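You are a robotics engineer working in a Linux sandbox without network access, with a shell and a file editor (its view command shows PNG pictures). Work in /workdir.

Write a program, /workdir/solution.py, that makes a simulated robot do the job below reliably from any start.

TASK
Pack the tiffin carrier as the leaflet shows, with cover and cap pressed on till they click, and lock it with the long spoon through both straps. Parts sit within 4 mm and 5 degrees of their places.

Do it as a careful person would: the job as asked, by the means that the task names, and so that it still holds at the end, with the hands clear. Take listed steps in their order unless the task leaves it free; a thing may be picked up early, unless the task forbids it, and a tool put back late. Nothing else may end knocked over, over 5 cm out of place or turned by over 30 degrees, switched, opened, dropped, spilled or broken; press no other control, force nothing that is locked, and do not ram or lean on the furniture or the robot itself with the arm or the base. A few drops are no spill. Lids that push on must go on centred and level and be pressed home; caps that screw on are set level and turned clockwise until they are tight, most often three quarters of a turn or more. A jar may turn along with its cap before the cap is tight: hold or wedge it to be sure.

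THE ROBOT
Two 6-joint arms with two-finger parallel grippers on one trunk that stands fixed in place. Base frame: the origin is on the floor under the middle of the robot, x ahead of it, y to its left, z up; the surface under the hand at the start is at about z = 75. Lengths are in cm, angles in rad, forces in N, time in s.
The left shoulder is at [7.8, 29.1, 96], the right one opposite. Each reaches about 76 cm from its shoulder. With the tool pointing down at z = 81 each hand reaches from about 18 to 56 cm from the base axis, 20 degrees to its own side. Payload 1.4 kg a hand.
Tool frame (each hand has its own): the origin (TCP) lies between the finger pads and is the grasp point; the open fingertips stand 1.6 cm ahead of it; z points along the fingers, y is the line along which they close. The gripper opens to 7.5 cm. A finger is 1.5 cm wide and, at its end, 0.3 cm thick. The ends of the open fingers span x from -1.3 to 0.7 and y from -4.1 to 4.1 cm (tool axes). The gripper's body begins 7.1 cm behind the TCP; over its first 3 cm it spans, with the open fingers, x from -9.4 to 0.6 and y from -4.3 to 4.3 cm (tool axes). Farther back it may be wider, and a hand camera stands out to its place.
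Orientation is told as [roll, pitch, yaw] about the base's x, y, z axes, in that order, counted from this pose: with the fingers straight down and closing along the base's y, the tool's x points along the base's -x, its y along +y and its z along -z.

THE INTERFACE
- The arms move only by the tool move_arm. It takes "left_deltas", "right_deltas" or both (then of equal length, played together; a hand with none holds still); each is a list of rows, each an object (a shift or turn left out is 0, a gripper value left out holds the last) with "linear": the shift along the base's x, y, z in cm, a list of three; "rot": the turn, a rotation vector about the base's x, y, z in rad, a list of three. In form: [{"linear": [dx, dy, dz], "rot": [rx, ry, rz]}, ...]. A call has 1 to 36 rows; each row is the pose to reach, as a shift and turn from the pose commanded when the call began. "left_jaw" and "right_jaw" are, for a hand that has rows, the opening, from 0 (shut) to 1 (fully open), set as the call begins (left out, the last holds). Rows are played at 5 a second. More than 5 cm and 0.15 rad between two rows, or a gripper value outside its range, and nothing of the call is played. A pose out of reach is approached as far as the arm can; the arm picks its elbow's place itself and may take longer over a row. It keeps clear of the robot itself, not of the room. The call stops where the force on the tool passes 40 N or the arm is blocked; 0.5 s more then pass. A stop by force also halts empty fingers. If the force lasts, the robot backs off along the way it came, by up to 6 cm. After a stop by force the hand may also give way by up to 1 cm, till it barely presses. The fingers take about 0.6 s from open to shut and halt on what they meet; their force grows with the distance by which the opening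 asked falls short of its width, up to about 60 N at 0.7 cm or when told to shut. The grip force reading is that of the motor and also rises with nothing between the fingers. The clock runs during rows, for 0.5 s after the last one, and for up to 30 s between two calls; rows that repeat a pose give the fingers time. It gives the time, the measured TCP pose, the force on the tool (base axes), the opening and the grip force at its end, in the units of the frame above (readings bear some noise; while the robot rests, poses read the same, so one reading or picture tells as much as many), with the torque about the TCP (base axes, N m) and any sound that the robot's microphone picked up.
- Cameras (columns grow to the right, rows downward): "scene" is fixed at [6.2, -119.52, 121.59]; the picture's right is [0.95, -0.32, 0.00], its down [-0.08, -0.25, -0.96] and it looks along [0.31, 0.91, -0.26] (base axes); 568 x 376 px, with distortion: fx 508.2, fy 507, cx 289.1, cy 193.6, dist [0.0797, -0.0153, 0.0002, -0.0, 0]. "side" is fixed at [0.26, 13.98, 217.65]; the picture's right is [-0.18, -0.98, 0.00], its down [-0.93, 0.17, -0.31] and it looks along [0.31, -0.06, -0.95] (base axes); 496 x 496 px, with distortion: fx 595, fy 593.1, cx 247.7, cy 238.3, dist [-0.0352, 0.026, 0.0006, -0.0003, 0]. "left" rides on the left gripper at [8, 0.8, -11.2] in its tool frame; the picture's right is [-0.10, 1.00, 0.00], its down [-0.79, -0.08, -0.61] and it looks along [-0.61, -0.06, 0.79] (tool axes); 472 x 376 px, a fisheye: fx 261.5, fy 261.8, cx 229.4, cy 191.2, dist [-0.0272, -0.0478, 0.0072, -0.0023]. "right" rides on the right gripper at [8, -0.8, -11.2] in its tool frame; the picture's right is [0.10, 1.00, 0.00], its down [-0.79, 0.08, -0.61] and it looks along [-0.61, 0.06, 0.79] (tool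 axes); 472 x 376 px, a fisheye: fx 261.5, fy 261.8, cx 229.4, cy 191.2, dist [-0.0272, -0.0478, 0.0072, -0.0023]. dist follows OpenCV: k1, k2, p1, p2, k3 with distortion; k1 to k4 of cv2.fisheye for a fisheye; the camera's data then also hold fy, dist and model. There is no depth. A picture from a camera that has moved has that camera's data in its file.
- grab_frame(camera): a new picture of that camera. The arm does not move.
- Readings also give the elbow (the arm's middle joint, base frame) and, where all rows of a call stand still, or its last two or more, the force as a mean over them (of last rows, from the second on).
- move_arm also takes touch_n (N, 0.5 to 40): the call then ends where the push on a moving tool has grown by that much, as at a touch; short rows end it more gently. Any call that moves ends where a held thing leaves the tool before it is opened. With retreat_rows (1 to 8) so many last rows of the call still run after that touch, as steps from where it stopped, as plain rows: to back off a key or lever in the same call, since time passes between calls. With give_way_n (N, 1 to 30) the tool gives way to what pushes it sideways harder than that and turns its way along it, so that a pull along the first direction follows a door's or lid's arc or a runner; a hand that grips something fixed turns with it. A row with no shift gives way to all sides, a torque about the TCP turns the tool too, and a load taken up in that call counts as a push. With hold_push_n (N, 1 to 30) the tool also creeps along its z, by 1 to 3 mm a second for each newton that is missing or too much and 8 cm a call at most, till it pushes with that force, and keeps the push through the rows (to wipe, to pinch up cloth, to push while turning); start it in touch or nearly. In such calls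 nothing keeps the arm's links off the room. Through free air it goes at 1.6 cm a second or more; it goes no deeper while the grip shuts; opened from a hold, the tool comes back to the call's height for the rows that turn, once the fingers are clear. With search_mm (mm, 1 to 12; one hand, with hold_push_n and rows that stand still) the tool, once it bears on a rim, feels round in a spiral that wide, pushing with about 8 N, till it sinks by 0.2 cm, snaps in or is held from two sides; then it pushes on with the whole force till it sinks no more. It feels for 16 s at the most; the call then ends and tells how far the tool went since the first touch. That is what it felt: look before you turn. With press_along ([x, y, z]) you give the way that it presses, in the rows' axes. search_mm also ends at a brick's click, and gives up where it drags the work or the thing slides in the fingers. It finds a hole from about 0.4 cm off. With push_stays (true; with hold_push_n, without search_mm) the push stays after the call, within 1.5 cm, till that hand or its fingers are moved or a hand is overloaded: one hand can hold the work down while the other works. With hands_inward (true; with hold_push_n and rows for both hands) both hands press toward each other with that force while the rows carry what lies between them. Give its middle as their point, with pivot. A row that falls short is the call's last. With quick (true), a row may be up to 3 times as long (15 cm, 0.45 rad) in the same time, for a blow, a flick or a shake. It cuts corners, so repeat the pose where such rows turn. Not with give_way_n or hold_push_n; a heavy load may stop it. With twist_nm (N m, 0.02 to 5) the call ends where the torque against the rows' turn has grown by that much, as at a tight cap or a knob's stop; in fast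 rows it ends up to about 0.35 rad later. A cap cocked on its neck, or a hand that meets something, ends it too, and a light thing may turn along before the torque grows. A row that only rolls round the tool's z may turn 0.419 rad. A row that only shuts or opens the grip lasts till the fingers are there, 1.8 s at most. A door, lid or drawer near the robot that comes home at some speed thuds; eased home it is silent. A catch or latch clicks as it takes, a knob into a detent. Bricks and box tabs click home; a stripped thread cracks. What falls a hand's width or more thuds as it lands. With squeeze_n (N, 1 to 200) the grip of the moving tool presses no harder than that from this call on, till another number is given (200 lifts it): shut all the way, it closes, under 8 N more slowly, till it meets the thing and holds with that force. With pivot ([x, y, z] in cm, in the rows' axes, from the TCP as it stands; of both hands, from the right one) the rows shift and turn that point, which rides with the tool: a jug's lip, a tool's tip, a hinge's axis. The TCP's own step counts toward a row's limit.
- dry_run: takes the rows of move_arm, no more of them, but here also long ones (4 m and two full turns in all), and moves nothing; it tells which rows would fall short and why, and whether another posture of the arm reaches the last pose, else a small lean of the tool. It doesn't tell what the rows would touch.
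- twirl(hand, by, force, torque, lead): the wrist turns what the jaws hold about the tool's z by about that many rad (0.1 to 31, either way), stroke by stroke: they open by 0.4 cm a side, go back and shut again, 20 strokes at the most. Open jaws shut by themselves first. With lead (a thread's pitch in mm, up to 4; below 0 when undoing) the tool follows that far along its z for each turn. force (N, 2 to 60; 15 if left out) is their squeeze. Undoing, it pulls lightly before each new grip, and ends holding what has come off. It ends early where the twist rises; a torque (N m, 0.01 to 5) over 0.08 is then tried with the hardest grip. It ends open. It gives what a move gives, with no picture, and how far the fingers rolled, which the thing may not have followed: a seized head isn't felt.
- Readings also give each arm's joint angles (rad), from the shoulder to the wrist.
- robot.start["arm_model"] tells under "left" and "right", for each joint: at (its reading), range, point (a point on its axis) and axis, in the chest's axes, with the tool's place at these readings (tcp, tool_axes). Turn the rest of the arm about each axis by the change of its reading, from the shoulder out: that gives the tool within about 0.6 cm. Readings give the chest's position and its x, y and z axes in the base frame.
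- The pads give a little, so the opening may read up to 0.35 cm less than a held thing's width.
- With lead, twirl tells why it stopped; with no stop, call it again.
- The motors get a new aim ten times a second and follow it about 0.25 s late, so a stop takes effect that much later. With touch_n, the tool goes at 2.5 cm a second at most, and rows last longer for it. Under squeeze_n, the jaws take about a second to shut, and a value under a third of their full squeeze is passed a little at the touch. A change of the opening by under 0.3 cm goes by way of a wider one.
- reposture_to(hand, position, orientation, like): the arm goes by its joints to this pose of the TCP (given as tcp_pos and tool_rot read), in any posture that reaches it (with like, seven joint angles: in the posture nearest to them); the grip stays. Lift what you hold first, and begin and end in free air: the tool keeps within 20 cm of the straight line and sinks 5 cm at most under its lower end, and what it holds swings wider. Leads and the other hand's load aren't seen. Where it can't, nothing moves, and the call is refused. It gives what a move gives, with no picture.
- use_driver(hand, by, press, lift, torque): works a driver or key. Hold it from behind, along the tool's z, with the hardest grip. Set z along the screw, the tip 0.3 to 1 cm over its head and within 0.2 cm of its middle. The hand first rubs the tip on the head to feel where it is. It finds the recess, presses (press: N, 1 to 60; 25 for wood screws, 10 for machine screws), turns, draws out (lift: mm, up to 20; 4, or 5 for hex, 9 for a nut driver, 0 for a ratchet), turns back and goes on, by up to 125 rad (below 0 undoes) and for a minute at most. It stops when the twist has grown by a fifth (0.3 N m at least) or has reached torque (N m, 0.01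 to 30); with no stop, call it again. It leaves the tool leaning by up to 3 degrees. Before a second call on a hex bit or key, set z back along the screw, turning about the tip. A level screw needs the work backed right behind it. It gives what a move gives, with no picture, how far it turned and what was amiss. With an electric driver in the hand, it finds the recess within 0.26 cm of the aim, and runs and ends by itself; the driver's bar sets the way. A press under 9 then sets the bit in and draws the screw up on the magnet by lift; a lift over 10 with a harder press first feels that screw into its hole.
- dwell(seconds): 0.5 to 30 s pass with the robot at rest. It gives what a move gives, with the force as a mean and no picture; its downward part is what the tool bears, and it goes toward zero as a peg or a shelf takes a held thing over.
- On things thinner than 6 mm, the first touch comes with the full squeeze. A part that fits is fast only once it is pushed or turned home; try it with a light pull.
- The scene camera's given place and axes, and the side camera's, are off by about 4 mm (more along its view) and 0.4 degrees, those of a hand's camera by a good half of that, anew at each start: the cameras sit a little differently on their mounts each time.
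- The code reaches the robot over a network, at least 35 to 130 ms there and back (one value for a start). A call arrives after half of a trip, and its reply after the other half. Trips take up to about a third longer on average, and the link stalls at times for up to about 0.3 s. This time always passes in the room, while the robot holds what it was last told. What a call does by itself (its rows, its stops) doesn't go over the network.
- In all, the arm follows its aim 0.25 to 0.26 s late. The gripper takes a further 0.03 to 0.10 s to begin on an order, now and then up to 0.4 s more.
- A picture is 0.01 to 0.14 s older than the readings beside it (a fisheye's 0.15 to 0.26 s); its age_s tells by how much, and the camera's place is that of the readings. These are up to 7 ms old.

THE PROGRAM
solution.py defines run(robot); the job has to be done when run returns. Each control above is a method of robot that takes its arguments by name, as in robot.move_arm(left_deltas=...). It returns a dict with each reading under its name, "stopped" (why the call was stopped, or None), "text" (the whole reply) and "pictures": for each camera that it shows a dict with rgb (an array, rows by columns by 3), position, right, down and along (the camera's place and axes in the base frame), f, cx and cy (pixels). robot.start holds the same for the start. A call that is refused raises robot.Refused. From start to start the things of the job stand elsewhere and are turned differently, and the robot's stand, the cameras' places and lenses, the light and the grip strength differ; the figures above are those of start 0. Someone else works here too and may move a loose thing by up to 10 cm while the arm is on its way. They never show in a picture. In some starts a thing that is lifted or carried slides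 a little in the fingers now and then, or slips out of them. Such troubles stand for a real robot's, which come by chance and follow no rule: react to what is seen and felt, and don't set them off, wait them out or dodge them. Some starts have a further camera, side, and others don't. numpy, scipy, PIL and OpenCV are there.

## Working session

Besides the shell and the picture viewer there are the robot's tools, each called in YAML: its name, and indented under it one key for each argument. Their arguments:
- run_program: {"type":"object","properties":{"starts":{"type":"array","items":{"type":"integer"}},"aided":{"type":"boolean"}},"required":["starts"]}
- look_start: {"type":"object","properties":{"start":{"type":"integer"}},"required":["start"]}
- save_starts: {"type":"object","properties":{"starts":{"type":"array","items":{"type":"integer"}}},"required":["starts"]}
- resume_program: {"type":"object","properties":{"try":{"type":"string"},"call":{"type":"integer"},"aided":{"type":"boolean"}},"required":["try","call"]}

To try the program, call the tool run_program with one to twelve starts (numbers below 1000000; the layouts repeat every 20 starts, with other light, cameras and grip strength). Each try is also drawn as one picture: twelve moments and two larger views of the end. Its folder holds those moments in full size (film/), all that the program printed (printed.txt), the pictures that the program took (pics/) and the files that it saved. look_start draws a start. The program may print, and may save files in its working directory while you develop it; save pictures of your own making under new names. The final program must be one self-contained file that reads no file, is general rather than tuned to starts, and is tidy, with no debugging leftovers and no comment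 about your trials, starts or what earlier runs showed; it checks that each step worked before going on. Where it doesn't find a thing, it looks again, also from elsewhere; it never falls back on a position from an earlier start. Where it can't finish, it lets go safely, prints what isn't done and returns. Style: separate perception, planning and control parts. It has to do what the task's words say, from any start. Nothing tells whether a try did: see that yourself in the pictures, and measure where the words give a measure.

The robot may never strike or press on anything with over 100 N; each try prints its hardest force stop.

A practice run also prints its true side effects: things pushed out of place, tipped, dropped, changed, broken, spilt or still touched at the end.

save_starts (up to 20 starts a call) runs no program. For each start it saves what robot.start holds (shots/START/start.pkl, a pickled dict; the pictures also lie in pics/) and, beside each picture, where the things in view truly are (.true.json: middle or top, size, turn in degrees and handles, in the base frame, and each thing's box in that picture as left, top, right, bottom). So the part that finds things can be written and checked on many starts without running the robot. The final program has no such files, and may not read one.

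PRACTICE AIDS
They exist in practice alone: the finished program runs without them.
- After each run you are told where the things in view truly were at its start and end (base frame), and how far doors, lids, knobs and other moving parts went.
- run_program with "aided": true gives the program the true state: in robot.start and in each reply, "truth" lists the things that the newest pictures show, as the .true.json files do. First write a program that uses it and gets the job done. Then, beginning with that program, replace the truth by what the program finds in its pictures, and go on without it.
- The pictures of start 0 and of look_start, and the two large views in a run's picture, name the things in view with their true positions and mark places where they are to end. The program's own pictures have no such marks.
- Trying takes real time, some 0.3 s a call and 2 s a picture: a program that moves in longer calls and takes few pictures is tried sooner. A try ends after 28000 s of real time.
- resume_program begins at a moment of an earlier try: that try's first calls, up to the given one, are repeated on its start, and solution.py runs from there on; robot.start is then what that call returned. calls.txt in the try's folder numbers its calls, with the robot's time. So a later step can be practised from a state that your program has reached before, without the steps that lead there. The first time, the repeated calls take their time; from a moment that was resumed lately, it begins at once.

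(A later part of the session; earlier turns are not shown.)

run_program:
  starts: [60,61,62,63,64,65,66,67,68,69,70,71]
  aided: true

```text
start 60: the program ran to its end; ended at 906 s after 472 calls; force stops 0; side effects: none; picture: runs/041_start60/film.png
truly, at the start (base frame, cm): carrier frame middle [47.6, 3.5, 82.6], turned -116.0 degrees; dal tin middle [33.0, 21.8, 77.8], turned -93.0 degrees; rice tin middle [32.0, -16.4, 77.8], turned -171.0 degrees; bread tin middle [32.5, 36.6, 77.8], turned 92.0 degrees; pickle pot middle [45.6, 44.7, 77.1], turned 26.0 degrees; carrier lid middle [33.6, -33.9, 77.8], turned 72.0 degrees; locking spoon middle [48.0, -21.5, 76.9], turned -90.0 degrees; dal cover middle [33.1, 2.6, 75.7], turned 23.0 degrees; pot cap middle [42.5, 33.5, 76.3], turned -20.0 degrees; first tiffin board middle [39.2, 29.4, 75.4], turned -93.0 degrees; tumbler middle [58.0, 19.5, 79.6], turned -90.0 degrees; teaspoon middle [54.5, 33.0, 75.7], turned -84.0 degrees; second tiffin board middle [42.0, -23.5, 76.0], turned -90.0 degrees; mug middle [71.5, 17.5, 79.7], turned 110.0 degrees
truly, at the end (base frame, cm): carrier frame middle [37.0, 0.8, 82.6], turned -90.0 degrees; dal tin middle [36.9, 0.9, 77.4], turned -90.0 degrees; rice tin middle [37.0, 0.7, 81.4], turned -90.0 degrees; bread tin middle [37.0, 0.7, 85.4], turned -91.0 degrees; pickle pot middle [37.0, 0.6, 85.1], turned -80.0 degrees; carrier lid middle [36.8, 0.8, 89.4], turned 90.0 degrees; locking spoon middle [36.9, -0.7, 88.3], turned -91.0 degrees; dal cover middle [36.9, 0.9, 78.4], turned 172.0 degrees; pot cap middle [37.0, 0.6, 86.2], turned -125.0 degrees; holder cap middle [30.4, -48.4, 76.4], turned -49.0 degrees; toothpick holder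 middle [32.8, -46.1, 76.4], turned -46.0 degrees; curry plate middle [34.6, -61.7, 76.4], turned -50.0 degrees; first tiffin board middle [39.2, 29.4, 75.4], turned -93.0 degrees; jug lid middle [53.2, -70.2, 97.0], turned 28.0 degrees; second tiffin board middle [42.0, -23.5, 76.0], turned -90.0 degrees; water jug middle [51.0, -71.4, 85.9], turned 28.0 degrees
The carrier is packed and locked.

start 61: the program ran to its end; ended at 946 s after 522 calls; force stops 0; side effects: none; picture: runs/041_start61/film.png
truly, at the start (base frame, cm): carrier frame middle [44.0, -6.3, 82.6], turned 14.0 degrees; dal tin middle [40.1, 13.0, 77.8], turned -90.0 degrees; rice tin middle [36.5, -22.6, 77.8], turned 155.0 degrees; bread tin middle [37.9, 31.3, 77.8], turned 144.0 degrees; pickle pot middle [51.1, 27.9, 77.1], turned -116.0 degrees; carrier lid middle [38.9, -42.0, 77.8], turned -24.0 degrees; locking spoon middle [52.9, -31.0, 76.9], turned -87.0 degrees; dal cover middle [52.3, 12.5, 76.5], turned -90.0 degrees; pot cap middle [50.1, 37.7, 76.1], turned -169.0 degrees; first tiffin board middle [45.8, 21.0, 75.4], turned -90.0 degrees; second tiffin board middle [47.0, -33.2, 76.0], turned -87.0 degrees; teaspoon middle [59.5, 23.0, 75.7], turned -84.0 degrees; tumbler middle [63.0, 9.5, 79.6], turned -90.0 degrees
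truly, at the end (base frame, cm): carrier frame middle [44.5, -1.5, 82.6], turned -88.0 degrees; dal tin middle [44.4, -1.4, 77.4], turned -88.0 degrees; rice tin middle [44.4, -1.6, 81.4], turned -88.0 degrees; bread tin middle [44.4, -1.4, 85.4], turned 92.0 degrees; pickle pot middle [44.3, -1.5, 85.1], turned -153.0 degrees; carrier lid middle [44.5, -1.4, 89.4], turned -89.0 degrees; locking spoon middle [44.5, -3.1, 88.3], turned -88.0 degrees; dal cover middle [44.4, -1.4, 78.4], turned 1.0 degrees; pot cap middle [44.3, -1.5, 86.2], turned -46.0 degrees; holder cap middle [35.4, -58.4, 76.4], turned -49.0 degrees; toothpick holder middle [37.8, -56.1, 76.4], turned -46.0 degrees; second tiffin board middle [47.0, -33.2, 76.0], turned -87.0 degrees; curry plate middle [39.6, -71.7, 76.4], turned -50.0 degrees; first tiffin board middle [45.8, 21.0, 75.4], turned -90.0 degrees
Taking it up again: the pot is not where it was
The carrier is packed and locked.

start 62: the program ran to its end; ended at 938 s after 487 calls; force stops 0; side effects: none; picture: runs/041_start62/film.png
truly, at the start (base frame, cm): carrier frame middle [54.4, 4.0, 82.6], turned -32.0 degrees; dal tin middle [41.9, 23.3, 77.8], turned 11.0 degrees; rice tin middle [39.6, -10.8, 77.8], turned -91.0 degrees; bread tin middle [40.2, 48.0, 77.8], turned -68.0 degrees; pickle pot middle [57.5, 52.3, 76.3], turned 177.0 degrees; carrier lid middle [46.1, -33.8, 77.8], turned 94.0 degrees; locking spoon middle [54.9, -21.3, 76.9], turned -85.0 degrees; dal cover middle [40.1, 5.4, 75.7], turned -82.0 degrees; pot cap middle [45.8, 35.1, 76.3], turned 117.0 degrees; holder cap middle [35.4, -48.4, 76.4], turned -49.0 degrees; toothpick holder middle [37.8, -46.1, 76.4],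 turned -46.0 degrees; first tiffin board middle [44.6, 32.5, 75.4], turned -89.0 degrees; curry plate middle [39.6, -61.7, 76.4], turned -50.0 degrees; second tiffin board middle [49.1, -23.9, 76.0], turned -85.0 degrees; tumbler middle [63.0, 19.5, 79.6], turned -90.0 degrees; teaspoon middle [59.5, 33.0, 75.7], turned -84.0 degrees
truly, at the end (base frame, cm): carrier frame middle [45.2, 3.2, 82.6], turned -89.0 degrees; dal tin middle [45.1, 3.3, 77.4], turned -89.0 degrees; rice tin middle [45.1, 3.3, 81.4], turned -89.0 degrees; bread tin middle [45.2, 3.2, 85.4], turned 91.0 degrees; pickle pot middle [45.2, 3.1, 85.1], turned -180.0 degrees; carrier lid middle [45.3, 3.3, 89.4], turned 91.0 degrees; locking spoon middle [45.3, 1.7, 88.3], turned -89.0 degrees; dal cover middle [45.1, 3.3, 78.4], turned -143.0 degrees; pot cap middle [45.2, 3.1, 86.2], turned 118.0 degrees; holder cap middle [35.4, -48.4, 76.4], turned -49.0 degrees; toothpick holder middle [37.8, -46.1, 76.4], turned -46.0 degrees; curry plate middle [39.6, -61.7, 76.4], turned -50.0 degrees; first tiffin board middle [44.6, 32.5, 75.4], turned -89.0 degrees; jug lid middle [58.2, -70.2, 97.0], turned 28.0 degrees; second tiffin board middle [49.1, -23.9, 76.0], turned -85.0 degrees; water jug middle [56.0, -71.4, 85.9], turned 28.0 degrees
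Taking it up again: stopped in row 8 (right hand): the held thing left the tool; the commanded pose is now the measured one
The carrier is packed and locked.

start 63: the program ran to its end; ended at 828 s after 447 calls; force stops 0; side effects: none; picture: runs/041_start63/film.png
truly, at the start (base frame, cm): carrier frame middle [42.2, 3.1, 82.6], turned -89.0 degrees; dal tin middle [40.1, 19.0, 77.8], turned 94.0 degrees; rice tin middle [31.3, -12.8, 77.8], turned -74.0 degrees; bread tin middle [30.1, 39.0, 77.8], turned -90.0 degrees; pickle pot middle [24.7, 28.9, 77.1], turned -159.0 degrees; carrier lid middle [31.3, -33.6, 77.8], turned 30.0 degrees; locking spoon middle [46.2, -21.3, 76.9], turned -84.0 degrees; dal cover middle [40.9, 33.3, 76.5], turned 178.0 degrees; pot cap middle [29.3, 3.8, 75.5], turned 52.0 degrees; second tiffin board middle [40.5, -24.0, 76.0], turned -84.0 degrees; first tiffin board middle [35.8, 31.0, 75.4], turned -90.0 degrees; tumbler middle [53.0, 19.5, 79.6], turned -90.0 degrees; teaspoon middle [49.5, 33.0, 75.7], turned -84.0 degrees; toothpick holder middle [27.8, -46.1, 76.4], turned -46.0 degrees; leaflet middle [66.0, -21.5, 88.3], turned -90.0 degrees
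truly, at the end (base frame, cm): carrier frame middle [42.1, 3.1, 82.6], turned -89.0 degrees; dal tin middle [42.0, 3.2, 77.4], turned 91.0 degrees; rice tin middle [42.1, 3.2, 81.4], turned -89.0 degrees; bread tin middle [42.0, 3.1, 85.4], turned 91.0 degrees; pickle pot middle [42.0, 3.1, 85.1], turned 127.0 degrees; carrier lid middle [42.1, 3.1, 89.4], turned 91.0 degrees; locking spoon middle [42.1, 1.5, 88.3], turned -89.0 degrees; dal cover middle [42.0, 3.2, 78.4], turned -91.0 degrees; pot cap middle [42.0, 3.1, 86.2], turned 159.0 degrees; holder cap middle [25.4, -48.4, 76.4], turned -49.0 degrees; toothpick holder middle [27.8, -46.1, 76.4], turned -46.0 degrees; curry plate middle [29.6, -61.7, 76.4], turned -50.0 degrees; first tiffin board middle [35.8, 31.0, 75.4], turned -90.0 degrees; jug lid middle [48.2, -70.2, 97.0], turned 28.0 degrees; water jug middle [46.0, -71.4, 85.9], turned 28.0 degrees; second tiffin board middle [40.5, -24.0, 76.0], turned -84.0 degrees
Taking it up again: stopped in row 9 (right hand): the held thing left the tool; the commanded pose is now the measured one
The carrier is packed and locked.

start 64: the program ran to its end; ended at 135 s after 69 calls; force stops 0; side effects: none; picture: runs/041_start64/film.png
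truly, at the start (base frame, cm): carrier frame middle [41.9, -6.7, 82.6], turned 35.0 degrees; dal tin middle [32.7, 25.0, 77.8], turned -122.0 degrees; rice tin middle [34.3, -23.8, 77.8], turned -121.0 degrees; bread tin middle [40.4, 43.5, 77.0], turned -162.0 degrees; pickle pot middle [53.0, 36.4, 76.9], turned -14.0 degrees; carrier lid middle [35.0, -43.5, 77.8], turned 88.0 degrees; locking spoon middle [49.2, -32.8, 76.9], turned -95.0 degrees; dal cover middle [47.3, 12.5, 76.5], turned -90.0 degrees; pot cap middle [37.6, 7.7, 76.3], turned 153.0 degrees; first tiffin board middle [40.8, 21.0, 75.4], turned -90.0 degrees; tumbler middle [58.0, 9.5, 79.6], turned -90.0 degrees; teaspoon middle [54.5, 23.0, 75.7], turned -84.0 degrees; second tiffin board middle [43.0, -34.2, 76.0], turned -95.0 degrees
truly, at the end (base frame, cm): carrier frame middle [41.9, -6.7, 82.6], turned 35.0 degrees; dal tin middle [32.7, 25.0, 77.8], turned -122.0 degrees; rice tin middle [34.3, -23.8, 77.8], turned -121.0 degrees; bread tin middle [40.4, 43.5, 77.0], turned -162.0 degrees; pickle pot middle [53.0, 36.4, 76.9], turned -14.0 degrees; carrier lid middle [35.0, -43.5, 77.8], turned 88.0 degrees; locking spoon middle [49.2, -32.8, 76.9], turned -95.0 degrees; dal cover middle [47.3, 12.5, 76.5], turned -90.0 degrees; pot cap middle [37.6, 7.7, 76.3], turned 153.0 degrees; toothpick holder middle [32.8, -56.1, 76.4], turned -46.0 degrees; holder cap middle [30.4, -58.4, 76.4], turned -49.0 degrees; second tiffin board middle [43.0, -34.2, 76.0], turned -95.0 degrees; curry plate middle [34.6, -71.7, 76.4], turned -50.0 degrees; first tiffin board middle [40.8, 21.0, 75.4], turned -90.0 degrees; jug lid middle [53.2, -80.2, 97.0], turned 28.0 degrees
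Stopped: not found: board2, lid, cap, dal, rice, bread, cover, pot, frame, spoon
Not done: dal, cover, rice, bread, pot, cap, lid, spoon

start 65: the program ran to its end; ended at 901 s after 447 calls; force stops 0; side effects: none; picture: runs/041_start65/film.png
truly, at the start (base frame, cm): carrier frame middle [57.1, 0.2, 82.6], turned -109.0 degrees; dal tin middle [38.6, 18.1, 77.8], turned -92.0 degrees; rice tin middle [39.7, -0.6, 77.0], turned 18.0 degrees; bread tin middle [35.7, 35.9, 77.8], turned -46.0 degrees; pickle pot middle [49.2, 43.0, 76.8], turned -172.0 degrees; carrier lid middle [42.2, -38.0, 77.8], turned 33.0 degrees; locking spoon middle [55.5, -24.8, 76.9], turned -81.0 degrees; dal cover middle [50.8, 17.2, 76.5], turned -92.0 degrees; pot cap middle [58.3, 45.8, 75.5], turned -107.0 degrees; toothpick holder middle [37.9, -51.1, 76.4], turned -46.0 degrees; holder cap middle [35.5, -53.4, 76.4], turned -49.0 degrees; second tiffin board middle [49.8, -27.7, 76.0], turned -81.0 degrees; curry plate middle [39.6, -66.7, 76.4], turned -50.0 degrees; first tiffin board middle [44.5, 25.9, 75.4], turned -92.0 degrees; jug lid middle [58.2, -75.2, 97.0], turned 28.0 degrees
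truly, at the end (base frame, cm): carrier frame middle [36.4, -5.7, 82.6], turned -96.0 degrees; dal tin middle [36.4, -5.7, 77.4], turned -96.0 degrees; rice tin middle [36.3, -5.8, 81.4], turned 84.0 degrees; bread tin middle [36.3, -5.7, 85.4], turned -97.0 degrees; pickle pot middle [36.4, -5.7, 85.1], turned 95.0 degrees; carrier lid middle [36.3, -5.7, 89.4], turned 84.0 degrees; locking spoon middle [36.4, -7.0, 88.3], turned -97.0 degrees; dal cover middle [36.4, -5.7, 78.4], turned -8.0 degrees; pot cap middle [36.4, -5.7, 86.2], turned 158.0 degrees; holder cap middle [35.5, -53.4, 76.4], turned -49.0 degrees; toothpick holder middle [37.9, -51.1, 76.4], turned -46.0 degrees; curry plate middle [39.6, -66.7, 76.4], turned -50.0 degrees; first tiffin board middle [44.5, 25.9, 75.4], turned -92.0 degrees; second tiffin board middle [49.9, -27.7, 76.0], turned -81.0 degrees; jug lid middle [58.2, -75.2, 97.0], turned 28.0 degrees
Taking it up again: the carrier is not where it was
The carrier is packed and locked.

start 66: the program ran to its end; ended at 1017 s after 538 calls; force stops 0; side effects: none; picture: runs/041_start66/film.png
truly, at the start (base frame, cm): carrier frame middle [46.0, -4.2, 82.6], turned -75.0 degrees; dal tin middle [37.6, 14.5, 77.8], turned -2.0 degrees; rice tin middle [29.7, -18.4, 77.8], turned -71.0 degrees; bread tin middle [41.3, 43.6, 77.6], turned 159.0 degrees; pickle pot middle [24.7, 44.9, 76.3], turned 1.0 degrees; carrier lid middle [28.7, -38.1, 77.8], turned -140.0 degrees; locking spoon middle [45.0, -27.9, 76.9], turned -94.0 degrees; dal cover middle [31.9, 0.5, 75.7], turned -74.0 degrees; pot cap middle [23.5, 30.1, 76.1], turned 170.0 degrees; first tiffin board middle [35.8, 26.0, 75.4],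 turned -90.0 degrees; teaspoon middle [49.5, 28.0, 75.7], turned -84.0 degrees; tumbler middle [53.0, 14.5, 79.6], turned -90.0 degrees; second tiffin board middle [38.9, -29.6, 76.0], turned -94.0 degrees; mug middle [66.5, 12.5, 79.7], turned 110.0 degrees
truly, at the end (base frame, cm): carrier frame middle [34.3, -2.7, 82.6], turned -64.0 degrees; dal tin middle [34.2, -2.7, 77.4], turned -64.0 degrees; rice tin middle [34.2, -2.8, 81.4], turned -64.0 degrees; bread tin middle [34.3, -2.8, 85.4], turned 117.0 degrees; pickle pot middle [34.2, -2.8, 85.1], turned -147.0 degrees; carrier lid middle [34.3, -2.8, 89.4], turned -64.0 degrees; locking spoon middle [35.1, -4.0, 88.3], turned -64.0 degrees; dal cover middle [34.2, -2.7, 78.4], turned -138.0 degrees; pot cap middle [34.2, -2.8, 86.2], turned -135.0 degrees; toothpick holder middle [27.8, -51.1, 76.4], turned -46.0 degrees; holder cap middle [25.4, -53.4, 76.4], turned -49.0 degrees; curry plate middle [29.6, -66.7, 76.4], turned -50.0 degrees; second tiffin board middle [38.9, -29.6, 76.0], turned -94.0 degrees; first tiffin board middle [35.8, 26.0, 75.4], turned -90.0 degrees; jug lid middle [48.2, -75.2, 97.0], turned 28.0 degrees; water jug middle [46.0, -76.4, 85.9], turned 28.0 degrees
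Taking it up again: the bread is not where it was
Taking it up again: stopped in row 13 (left hand): the held thing left the tool; the commanded pose is now the measured one
Taking it up again: stopped in row 24 (left hand): the held thing left the tool; the commanded pose is now the measured one
Taking it up again: stopped in row 25 (left hand): the held thing left the tool; the commanded pose is now the measured one
The carrier is packed and locked.

start 67: the program ran to its end; ended at 934 s after 494 calls; force stops 0; side effects: none; picture: runs/041_start67/film.png
truly, at the start (base frame, cm): carrier frame middle [50.4, -14.5, 82.6], turned -131.0 degrees; dal tin middle [32.9, 2.5, 77.8], turned -153.0 degrees; rice tin middle [40.6, -28.7, 77.8], turned -179.0 degrees; bread tin middle [32.5, 27.9, 77.7], turned -114.0 degrees; pickle pot middle [51.0, 34.4, 76.3], turned -119.0 degrees; carrier lid middle [34.9, -51.5, 77.8], turned 104.0 degrees; locking spoon middle [49.7, -41.2, 76.9], turned -93.0 degrees; dal cover middle [33.3, -15.9, 75.7], turned 59.0 degrees; pot cap middle [45.7, 13.8, 76.3], turned 59.0 degrees; first tiffin board middle [40.8, 11.0, 75.4], turned -90.0 degrees; second tiffin board middle [43.6, -43.0, 76.0], turned -93.0 degrees; teaspoon middle [54.5, 13.0, 75.7], turned -84.0 degrees; tumbler middle [58.0, -0.5, 79.6], turned -90.0 degrees; leaflet middle [71.0, -41.7, 88.3], turned -92.0 degrees
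truly, at the end (base frame, cm): carrier frame middle [45.2, -11.6, 82.6], turned -66.0 degrees; dal tin middle [45.1, -11.5, 77.4], turned 114.0 degrees; rice tin middle [45.2, -11.7, 81.4], turned 114.0 degrees; bread tin middle [45.3, -11.5, 85.4], turned 114.0 degrees; pickle pot middle [45.3, -11.5, 85.1], turned -100.0 degrees; carrier lid middle [45.2, -11.5, 89.4], turned 114.0 degrees; locking spoon middle [45.9, -12.9, 88.3], turned -66.0 degrees; dal cover middle [45.1, -11.5, 78.4], turned -37.0 degrees; pot cap middle [45.3, -11.5, 86.2], turned 22.0 degrees; second tiffin board middle [43.6, -43.0, 76.0], turned -93.0 degrees; toothpick holder middle [32.8, -66.1, 76.4], turned -46.0 degrees; holder cap middle [30.4, -68.4, 76.4], turned -49.0 degrees
Taking it up again: stopped in row 9 (left hand): the held thing left the tool; the commanded pose is now the measured one
The carrier is packed and locked.

start 68: the program ran to its end; ended at 1057 s after 583 calls; force stops 0; side effects: none; picture: runs/041_start68/film.png
truly, at the start (base frame, cm): carrier frame middle [55.4, -16.1, 82.6], turned -112.0 degrees; dal tin middle [39.7, 5.0, 77.8], turned -88.0 degrees; rice tin middle [37.3, -24.1, 77.5], turned -14.0 degrees; bread tin middle [40.4, 26.6, 77.8], turned 94.0 degrees; pickle pot middle [49.4, 13.5, 77.1], turned 119.0 degrees; carrier lid middle [40.6, -46.9, 77.8], turned -61.0 degrees; locking spoon middle [53.0, -41.5, 76.9], turned -90.0 degrees; dal cover middle [51.9, 4.9, 76.5], turned -88.0 degrees; pot cap middle [42.3, 16.2, 76.3], turned -123.0 degrees; second tiffin board middle [47.0, -43.5, 76.0], turned -90.0 degrees; first tiffin board middle [45.2, 13.2, 75.4], turned -88.0 degrees
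truly, at the end (base frame, cm): carrier frame middle [46.2, -9.1, 82.6], turned -63.0 degrees; dal tin middle [46.1, -9.0, 77.4], turned -63.0 degrees; rice tin middle [46.2, -9.2, 81.4], turned 117.0 degrees; bread tin middle [46.2, -9.0, 85.4], turned 118.0 degrees; pickle pot middle [46.3, -9.0, 85.1], turned 129.0 degrees; carrier lid middle [46.2, -8.9, 89.4], turned -63.0 degrees; locking spoon middle [47.0, -10.3, 88.3], turned -63.0 degrees; dal cover middle [46.1, -9.0, 78.4], turned -77.0 degrees; pot cap middle [46.3, -9.0, 86.2], turned -145.0 degrees; toothpick holder middle [37.8, -66.1, 76.4], turned -46.0 degrees; second tiffin board middle [47.0, -43.5, 76.0], turned -90.0 degrees; holder cap middle [35.4, -68.4, 76.4], turned -49.0 degrees
Taking it up again: the frame is not where it was
Taking it up again: stopped in row 9 (right hand): the held thing left the tool; the commanded pose is now the measured one
Taking it up again: the lid is not seen in the hand
Taking it up again: stopped in row 13 (right hand): the held thing left the tool; the commanded pose is now the measured one
The carrier is packed and locked.

start 69: the program ran to its end; ended at 942 s after 507 calls; force stops 0; side effects: none; picture: runs/041_start69/film.png
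truly, at the start (base frame, cm): carrier frame middle [52.3, -13.0, 82.6], turned 12.0 degrees; dal tin middle [45.1, 3.0, 77.8], turned -90.0 degrees; rice tin middle [48.1, -28.0, 77.8], turned 21.0 degrees; bread tin middle [47.6, 22.3, 77.8], turned -95.0 degrees; pickle pot middle [57.6, 31.2, 76.3], turned -1.0 degrees; carrier lid middle [51.8, -52.9, 77.8], turned 167.0 degrees; locking spoon middle [62.4, -39.5, 76.9], turned -90.0 degrees; dal cover middle [57.3, 2.5, 76.5], turned -90.0 degrees; pot cap middle [37.7, 13.6, 75.9], turned -116.0 degrees; holder cap middle [40.4, -68.4, 76.4], turned -49.0 degrees; toothpick holder middle [42.8, -66.1, 76.4], turned -46.0 degrees; second tiffin board middle [56.4, -41.5, 76.0], turned -90.0 degrees
truly, at the end (base frame, cm): carrier frame middle [47.5, -11.7, 82.6], turned -63.0 degrees; dal tin middle [47.4, -11.7, 77.4], turned -63.0 degrees; rice tin middle [47.4, -11.6, 81.4], turned -63.0 degrees; bread tin middle [47.5, -11.7, 85.4], turned -62.0 degrees; pickle pot middle [47.6, -11.7, 85.1], turned -17.0 degrees; carrier lid middle [47.6, -11.6, 89.4], turned -63.0 degrees; locking spoon middle [48.3, -13.1, 88.3], turned -63.0 degrees; dal cover middle [47.4, -11.7, 78.4], turned -78.0 degrees; pot cap middle [47.6, -11.7, 86.2], turned -57.0 degrees; toothpick holder middle [42.8, -66.1, 76.4], turned -46.0 degrees; holder cap middle [40.4, -68.4, 76.4], turned -49.0 degrees; second tiffin board middle [56.4, -41.5, 76.0], turned -90.0 degrees
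The carrier is packed and locked.

start 70: the program ran to its end; ended at 936 s after 521 calls; force stops 0; side effects: none; picture: runs/041_start70/film.png
truly, at the start (base frame, cm): carrier frame middle [45.2, -17.0, 82.6], turned -145.0 degrees; dal tin middle [43.4, 0.1, 77.8], turned -75.0 degrees; rice tin middle [43.0, -34.9, 77.8], turned -136.0 degrees; bread tin middle [42.6, 23.2, 77.8], turned 48.0 degrees; pickle pot middle [62.7, 29.7, 76.3], turned 117.0 degrees; carrier lid middle [41.3, -51.9, 77.8], turned -54.0 degrees; locking spoon middle [58.0, -43.0, 76.9], turned -92.0 degrees; dal cover middle [57.1, 3.2, 76.5], turned -90.0 degrees; pot cap middle [54.9, 19.7, 76.3], turned 175.0 degrees; second tiffin board middle [51.9, -44.9, 76.0], turned -92.0 degrees; first tiffin board middle [50.6, 11.7, 75.4], turned -90.0 degrees
truly, at the end (base frame, cm): carrier frame middle [43.2, -11.3, 82.6], turned -67.0 degrees; dal tin middle [43.2, -11.4, 77.4], turned -67.0 degrees; rice tin middle [43.2, -11.4, 81.4], turned -67.0 degrees; bread tin middle [43.2, -11.2, 85.4], turned -68.0 degrees; pickle pot middle [43.3, -11.3, 85.1], turned 51.0 degrees; carrier lid middle [43.3, -11.2, 89.4], turned -67.0 degrees; locking spoon middle [43.8, -12.7, 88.3], turned -67.0 degrees; dal cover middle [43.2, -11.4, 78.4], turned -113.0 degrees; pot cap middle [43.3, -11.3, 86.2], turned 106.0 degrees; toothpick holder middle [42.8, -66.1, 76.4], turned -46.0 degrees; holder cap middle [40.4, -68.4, 76.4], turned -49.0 degrees; second tiffin board middle [51.9, -44.9, 76.0], turned -92.0 degrees
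The carrier is packed and locked.

start 71: the program ran to its end; ended at 779 s after 395 calls; force stops 0; side effects: none; picture: runs/041_start71/film.png
truly, at the start (base frame, cm): carrier frame middle [49.1, 0.7, 82.6], turned -84.0 degrees; dal tin middle [25.9, 7.6, 77.0], turned -51.0 degrees; rice tin middle [27.9, -14.5, 77.8], turned -84.0 degrees; bread tin middle [26.0, 42.7, 77.8], turned -140.0 degrees; pickle pot middle [31.3, 24.2, 77.1], turned 152.0 degrees; carrier lid middle [32.8, -31.3, 77.8], turned -92.0 degrees; locking spoon middle [44.9, -21.8, 76.9], turned -92.0 degrees; dal cover middle [41.7, 16.3, 76.5], turned 171.0 degrees; pot cap middle [44.5, 48.4, 75.9], turned -156.0 degrees; first tiffin board middle [34.9, 30.4, 75.4], turned -89.0 degrees; second tiffin board middle [38.8, -23.6, 76.0], turned -92.0 degrees; tumbler middle [53.0, 19.5, 79.6], turned -90.0 degrees; teaspoon middle [49.5, 33.0, 75.7], turned -84.0 degrees; leaflet middle [67.1, -21.6, 88.3], turned -91.0 degrees; mug middle [66.5, 17.5, 79.7], turned 110.0 degrees; toothpick holder middle [27.9, -46.1, 76.4], turned -46.0 degrees
truly, at the end (base frame, cm): carrier frame middle [39.2, 0.0, 82.6], turned -90.0 degrees; dal tin middle [39.1, -0.1, 77.4], turned -90.0 degrees; rice tin middle [39.1, -0.2, 81.4], turned -90.0 degrees; bread tin middle [39.2, -0.1, 85.4], turned 90.0 degrees; pickle pot middle [39.2, -0.1, 85.1], turned 91.0 degrees; carrier lid middle [39.3, 0.0, 89.4], turned -89.0 degrees; locking spoon middle [39.3, -1.4, 88.3], turned -90.0 degrees; dal cover middle [39.1, -0.1, 78.4], turned -99.0 degrees; pot cap middle [39.2, -0.1, 86.2], turned 115.0 degrees; holder cap middle [25.5, -48.4, 76.4], turned -49.0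 degrees; toothpick holder middle [27.9, -46.1, 76.4], turned -46.0 degrees; curry plate middle [29.6, -61.7, 76.4], turned -50.0 degrees; first tiffin board middle [34.9, 30.4, 75.4], turned -89.0 degrees; jug lid middle [48.2, -70.2, 97.0], turned 28.0 degrees; water jug middle [46.0, -71.4, 85.9], turned 28.0 degrees; second tiffin board middle [38.8, -23.6, 76.0], turned -92.0 degrees
The carrier is packed and locked.
```

```bash
cd /workdir; ls runs | tail -15; ls runs/041_start64 runs/041_start64/* | head -60; cat tmp/dev.py
```

```text
040_start1
040_start3
040_start58
041_start60
041_start61
041_start62
041_start63
041_start64
041_start65
041_start66
041_start67
041_start68
041_start69
041_start70
041_start71
runs/041_start64/calls.log
runs/041_start64/calls.txt
runs/041_start64/film.png
runs/041_start64/printed.txt
runs/041_start64/solution.py

runs/041_start64:
calls.log
calls.txt
ck
film
film.png
pics
printed.txt
solution.py

runs/041_start64/ck:
066.pkl

runs/041_start64/film:
00_0s.png
01_11s.png
02_18s.png
03_31s.png
04_45s.png
05_58s.png
06_66s.png
07_78s.png
08_95s.png
09_108s.png
10_118s.png
11_135s.png

runs/041_start64/pics:
000_left.json
000_left.png
000_right.json
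000_right.png
000_scene.json
000_scene.png
000_side.json
000_side.png
004_left.json
004_left.png
007_left.json
007_left.png
009_left.json
009_left.png
012_left.json
012_left.png
014_left.json
014_left.png
016_right.json
016_right.png
019_right.json
019_right.png
022_right.json
022_right.png
024_right.json
024_right.png
import sys,glob,pickle,json,time,os
_src=''.join(open(f).read() for f in sorted(glob.glob('/workdir/src/*.py')))
open('/workdir/tmp/_all.py','w').write(_src)
exec(compile(_src,'/workdir/tmp/_all.py','exec'))
np.set_printoptions(precision=2,suppress=True,linewidth=170)
NAMES={'carrier frame':'frame','dal tin':'dal','rice tin':'rice','bread tin':'bread','carrier lid':'lid','dal cover':'cover','pot cap':'cap','pickle pot':'pot','locking spoon':'spoon','first tiffin board':'board1','second tiffin board':'board2'}
def true_poses(things):
    out={}
    for t in things:
        n=NAMES.get(t['name'])
        if n is None: continue
        c=np.array(t['centre'],float)
        if n.startswith('board'): c[2]=75
        elif n=='spoon': c[2]=76.95
        else: c[2]-=t['size'][2]/2
        out[n]=(upright(c,np.radians(t['yaw'])),t.get('tilt',0))
    return out
def truth_of(start):
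    th=[]
    for f in glob.glob(f'/workdir/shots/{start%20}/pics/*.true.json'): th+=json.load(open(f))['things']
    d=true_poses(th)
    if start%20==9: d['board1']=(upright([50.8,11,75],-np.pi/2),0)
    return d
def draw(pic,fits,k=3,crop=False,flip=True,size=None):
    im=cv2.resize(np.clip(pic.raw*1.15,0,255).astype(np.uint8),None,fx=k,fy=k,interpolation=cv2.INTER_CUBIC); A=[]
    for f in fits:
        if f is None: continue
        px=pic.project(apply(f.relative,f.scan.edges.points)); A.append(px)
        for p,h in zip(px,f.hits):
            cv2.circle(im,tuple(int(v) for v in np.rint(((p+.5)*k-.5)*8)),8 if k<5 else 10,(0,255,0) if h>0.5 else (255,0,0),-1,cv2.LINE_AA,3)
    if crop and A:
        A=np.vstack(A); c=(A.min(0)+A.max(0))/2; h=(A.max(0)-A.min(0)).max()/2+8
        lo=np.maximum(((c-h)*k).astype(int),0); hi=((c+h)*k).astype(int); im=im[lo[1]:hi[1],lo[0]:hi[0]]
    if size: s=size/max(im.shape[:2]); im=cv2.resize(im,None,fx=s,fy=s,interpolation=cv2.INTER_AREA)
    return im[::-1,::-1].copy() if flip and pic.fisheye else im
def grid(ims,n,path='/workdir/tmp/a.jpg'):
    ims=list(ims)
    h=max(i.shape[0] for i in ims); w=max(i.shape[1] for i in ims)
    ims=[np.pad(i,((0,h-i.shape[0]),(0,w-i.shape[1]),(0,0))) for i in ims]
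    while len(ims)%n: ims.append(np.zeros_like(ims[0]))
    cv2.imwrite(path,np.vstack([np.hstack(ims[i:i+n]) for i in range(0,len(ims),n)])[:,:,::-1],[cv2.IMWRITE_JPEG_QUALITY,92])
def label(im,t):
    im=np.ascontiguousarray(im); cv2.putText(im,t,(4,16),0,0.5,(0,0,0),3); cv2.putText(im,t,(4,16),0,0.5,(255,255,0),1); return im
def read_tool(r,h): return pose(r[h+'_tcp_pos'],Rotation.from_euler('xyz',r[h+'_tool_rot']).as_matrix()@TOOL_DOWN)
def survey_data(st,run='01[01]'):
    S,log=pickle.load(open(glob.glob(f'/workdir/runs/{run}_start{st}/log.pkl')[0],'rb'))
    K={h:Kinematics(S,h) for h in HANDS}
    mounts={h:inverse(read_tool(S,h))@Picture(h,S['pictures'][h]).given for h in HANDS}
    views=[]
    for h,p,q,side,op,oq in log:
        pic=Picture(h,p); o='left' if h=='right' else 'right'
        qq=K[h].solve(pic.given@inverse(mounts[h]))
        v=View(pic,{h:Posture(qq,side,op),o:Posture(oq,np.zeros(6),7.5)}); v.q=q; views.append(v)
    return World(K,mounts,views[0].postures),views
def load_pic(path):
    d=json.load(open(path[:-4]+'.json')); d['rgb']=cv2.imread(path)[:,:,::-1]; return Picture(path[:-4].split('_')[-1],d)
def run_views(run,count=10):
    """fresh world and survey views of a harness run"""
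    import harness
    job,_=pickle.load(open(sorted(glob.glob(f'/workdir/runs/{run}/ck/*.pkl'))[0],'rb')); K,mounts=job.world.kinematics,job.world.mounts
    po={h:Posture(K[h].solve(survey_pose(h,*SURVEY[0])),np.zeros(6),7.5) for h in HANDS}; views=[]
    for f in [f for f in sorted(glob.glob(f'/workdir/runs/{run}/pics/*.png')) if '/000_' not in f][:count]:
        pic=load_pic(f); h=pic.camera; q=K[h].solve(pic.given@inverse(mounts[h]))
        po=dict(po); po[h]=Posture(q,np.sign(q-po[h].joints),7.5); views.append(View(pic,po))
    return World(K,mounts,views[0].postures),views
def pic_path(run,call):
    grabs=[int(l.split()[0]) for l in open(f'/workdir/runs/{run}/calls.txt') if 'grab_frame' in l]
    fs=[f for f in sorted(glob.glob(f'/workdir/runs/{run}/pics/*.png')) if '/000_' not in f]
    return fs[len(fs)-len(grabs)+grabs.index(call)]
def later_views(run,ck,calls):
    """the job at a checkpoint and views of later grab calls"""
    import harness
    job,_=pickle.load(open(f'/workdir/runs/{run}/ck/%03d.pkl'%ck,'rb')); W=job.world; K,mounts=W.kinematics,W.mounts; views=[]
    for n in W.held(): W.lower(n,3.0)
    lines={int(l.split()[0]):l for l in open(f'/workdir/runs/{run}/calls.log') if l.split() and l.split()[0].isdigit() and l.split()[1]=='move'}
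    last={h:W.postures[h].joints for h in HANDS}
    for c in calls:
        pic=load_pic(pic_path(run,c)); h=pic.camera; q=K[h].solve(pic.given@inverse(mounts[h]))
        po={k:Posture(K[k].solve(survey_pose(k,*SURVEY[0])),np.zeros(6),7.5) for k in HANDS}
        op=float(re.findall(r'\] ([\d.]+) ',lines[max(k for k in lines if k<c)])[-1])
        po[h]=Posture(q,np.sign(q-last[h]),op); last[h]=q; views.append(View(pic,po))
    return job,views
def dbg_views(run,ck,calls):
    import harness
    job,_=pickle.load(open(f'/workdir/runs/{run}/ck/%03d.pkl'%ck,'rb')); views=[]
    for n in job.world.held(): job.world.lower(n,3.0)
    for c in calls:
        h,data,fits,poses,C,things,po=pickle.load(open(f'/workdir/runs/{run}/dbg/%03d.pkl'%c,'rb')); v=View(Picture(h,data),po); v.call=c; v.things=things; views.append(v)
    return job,views
```

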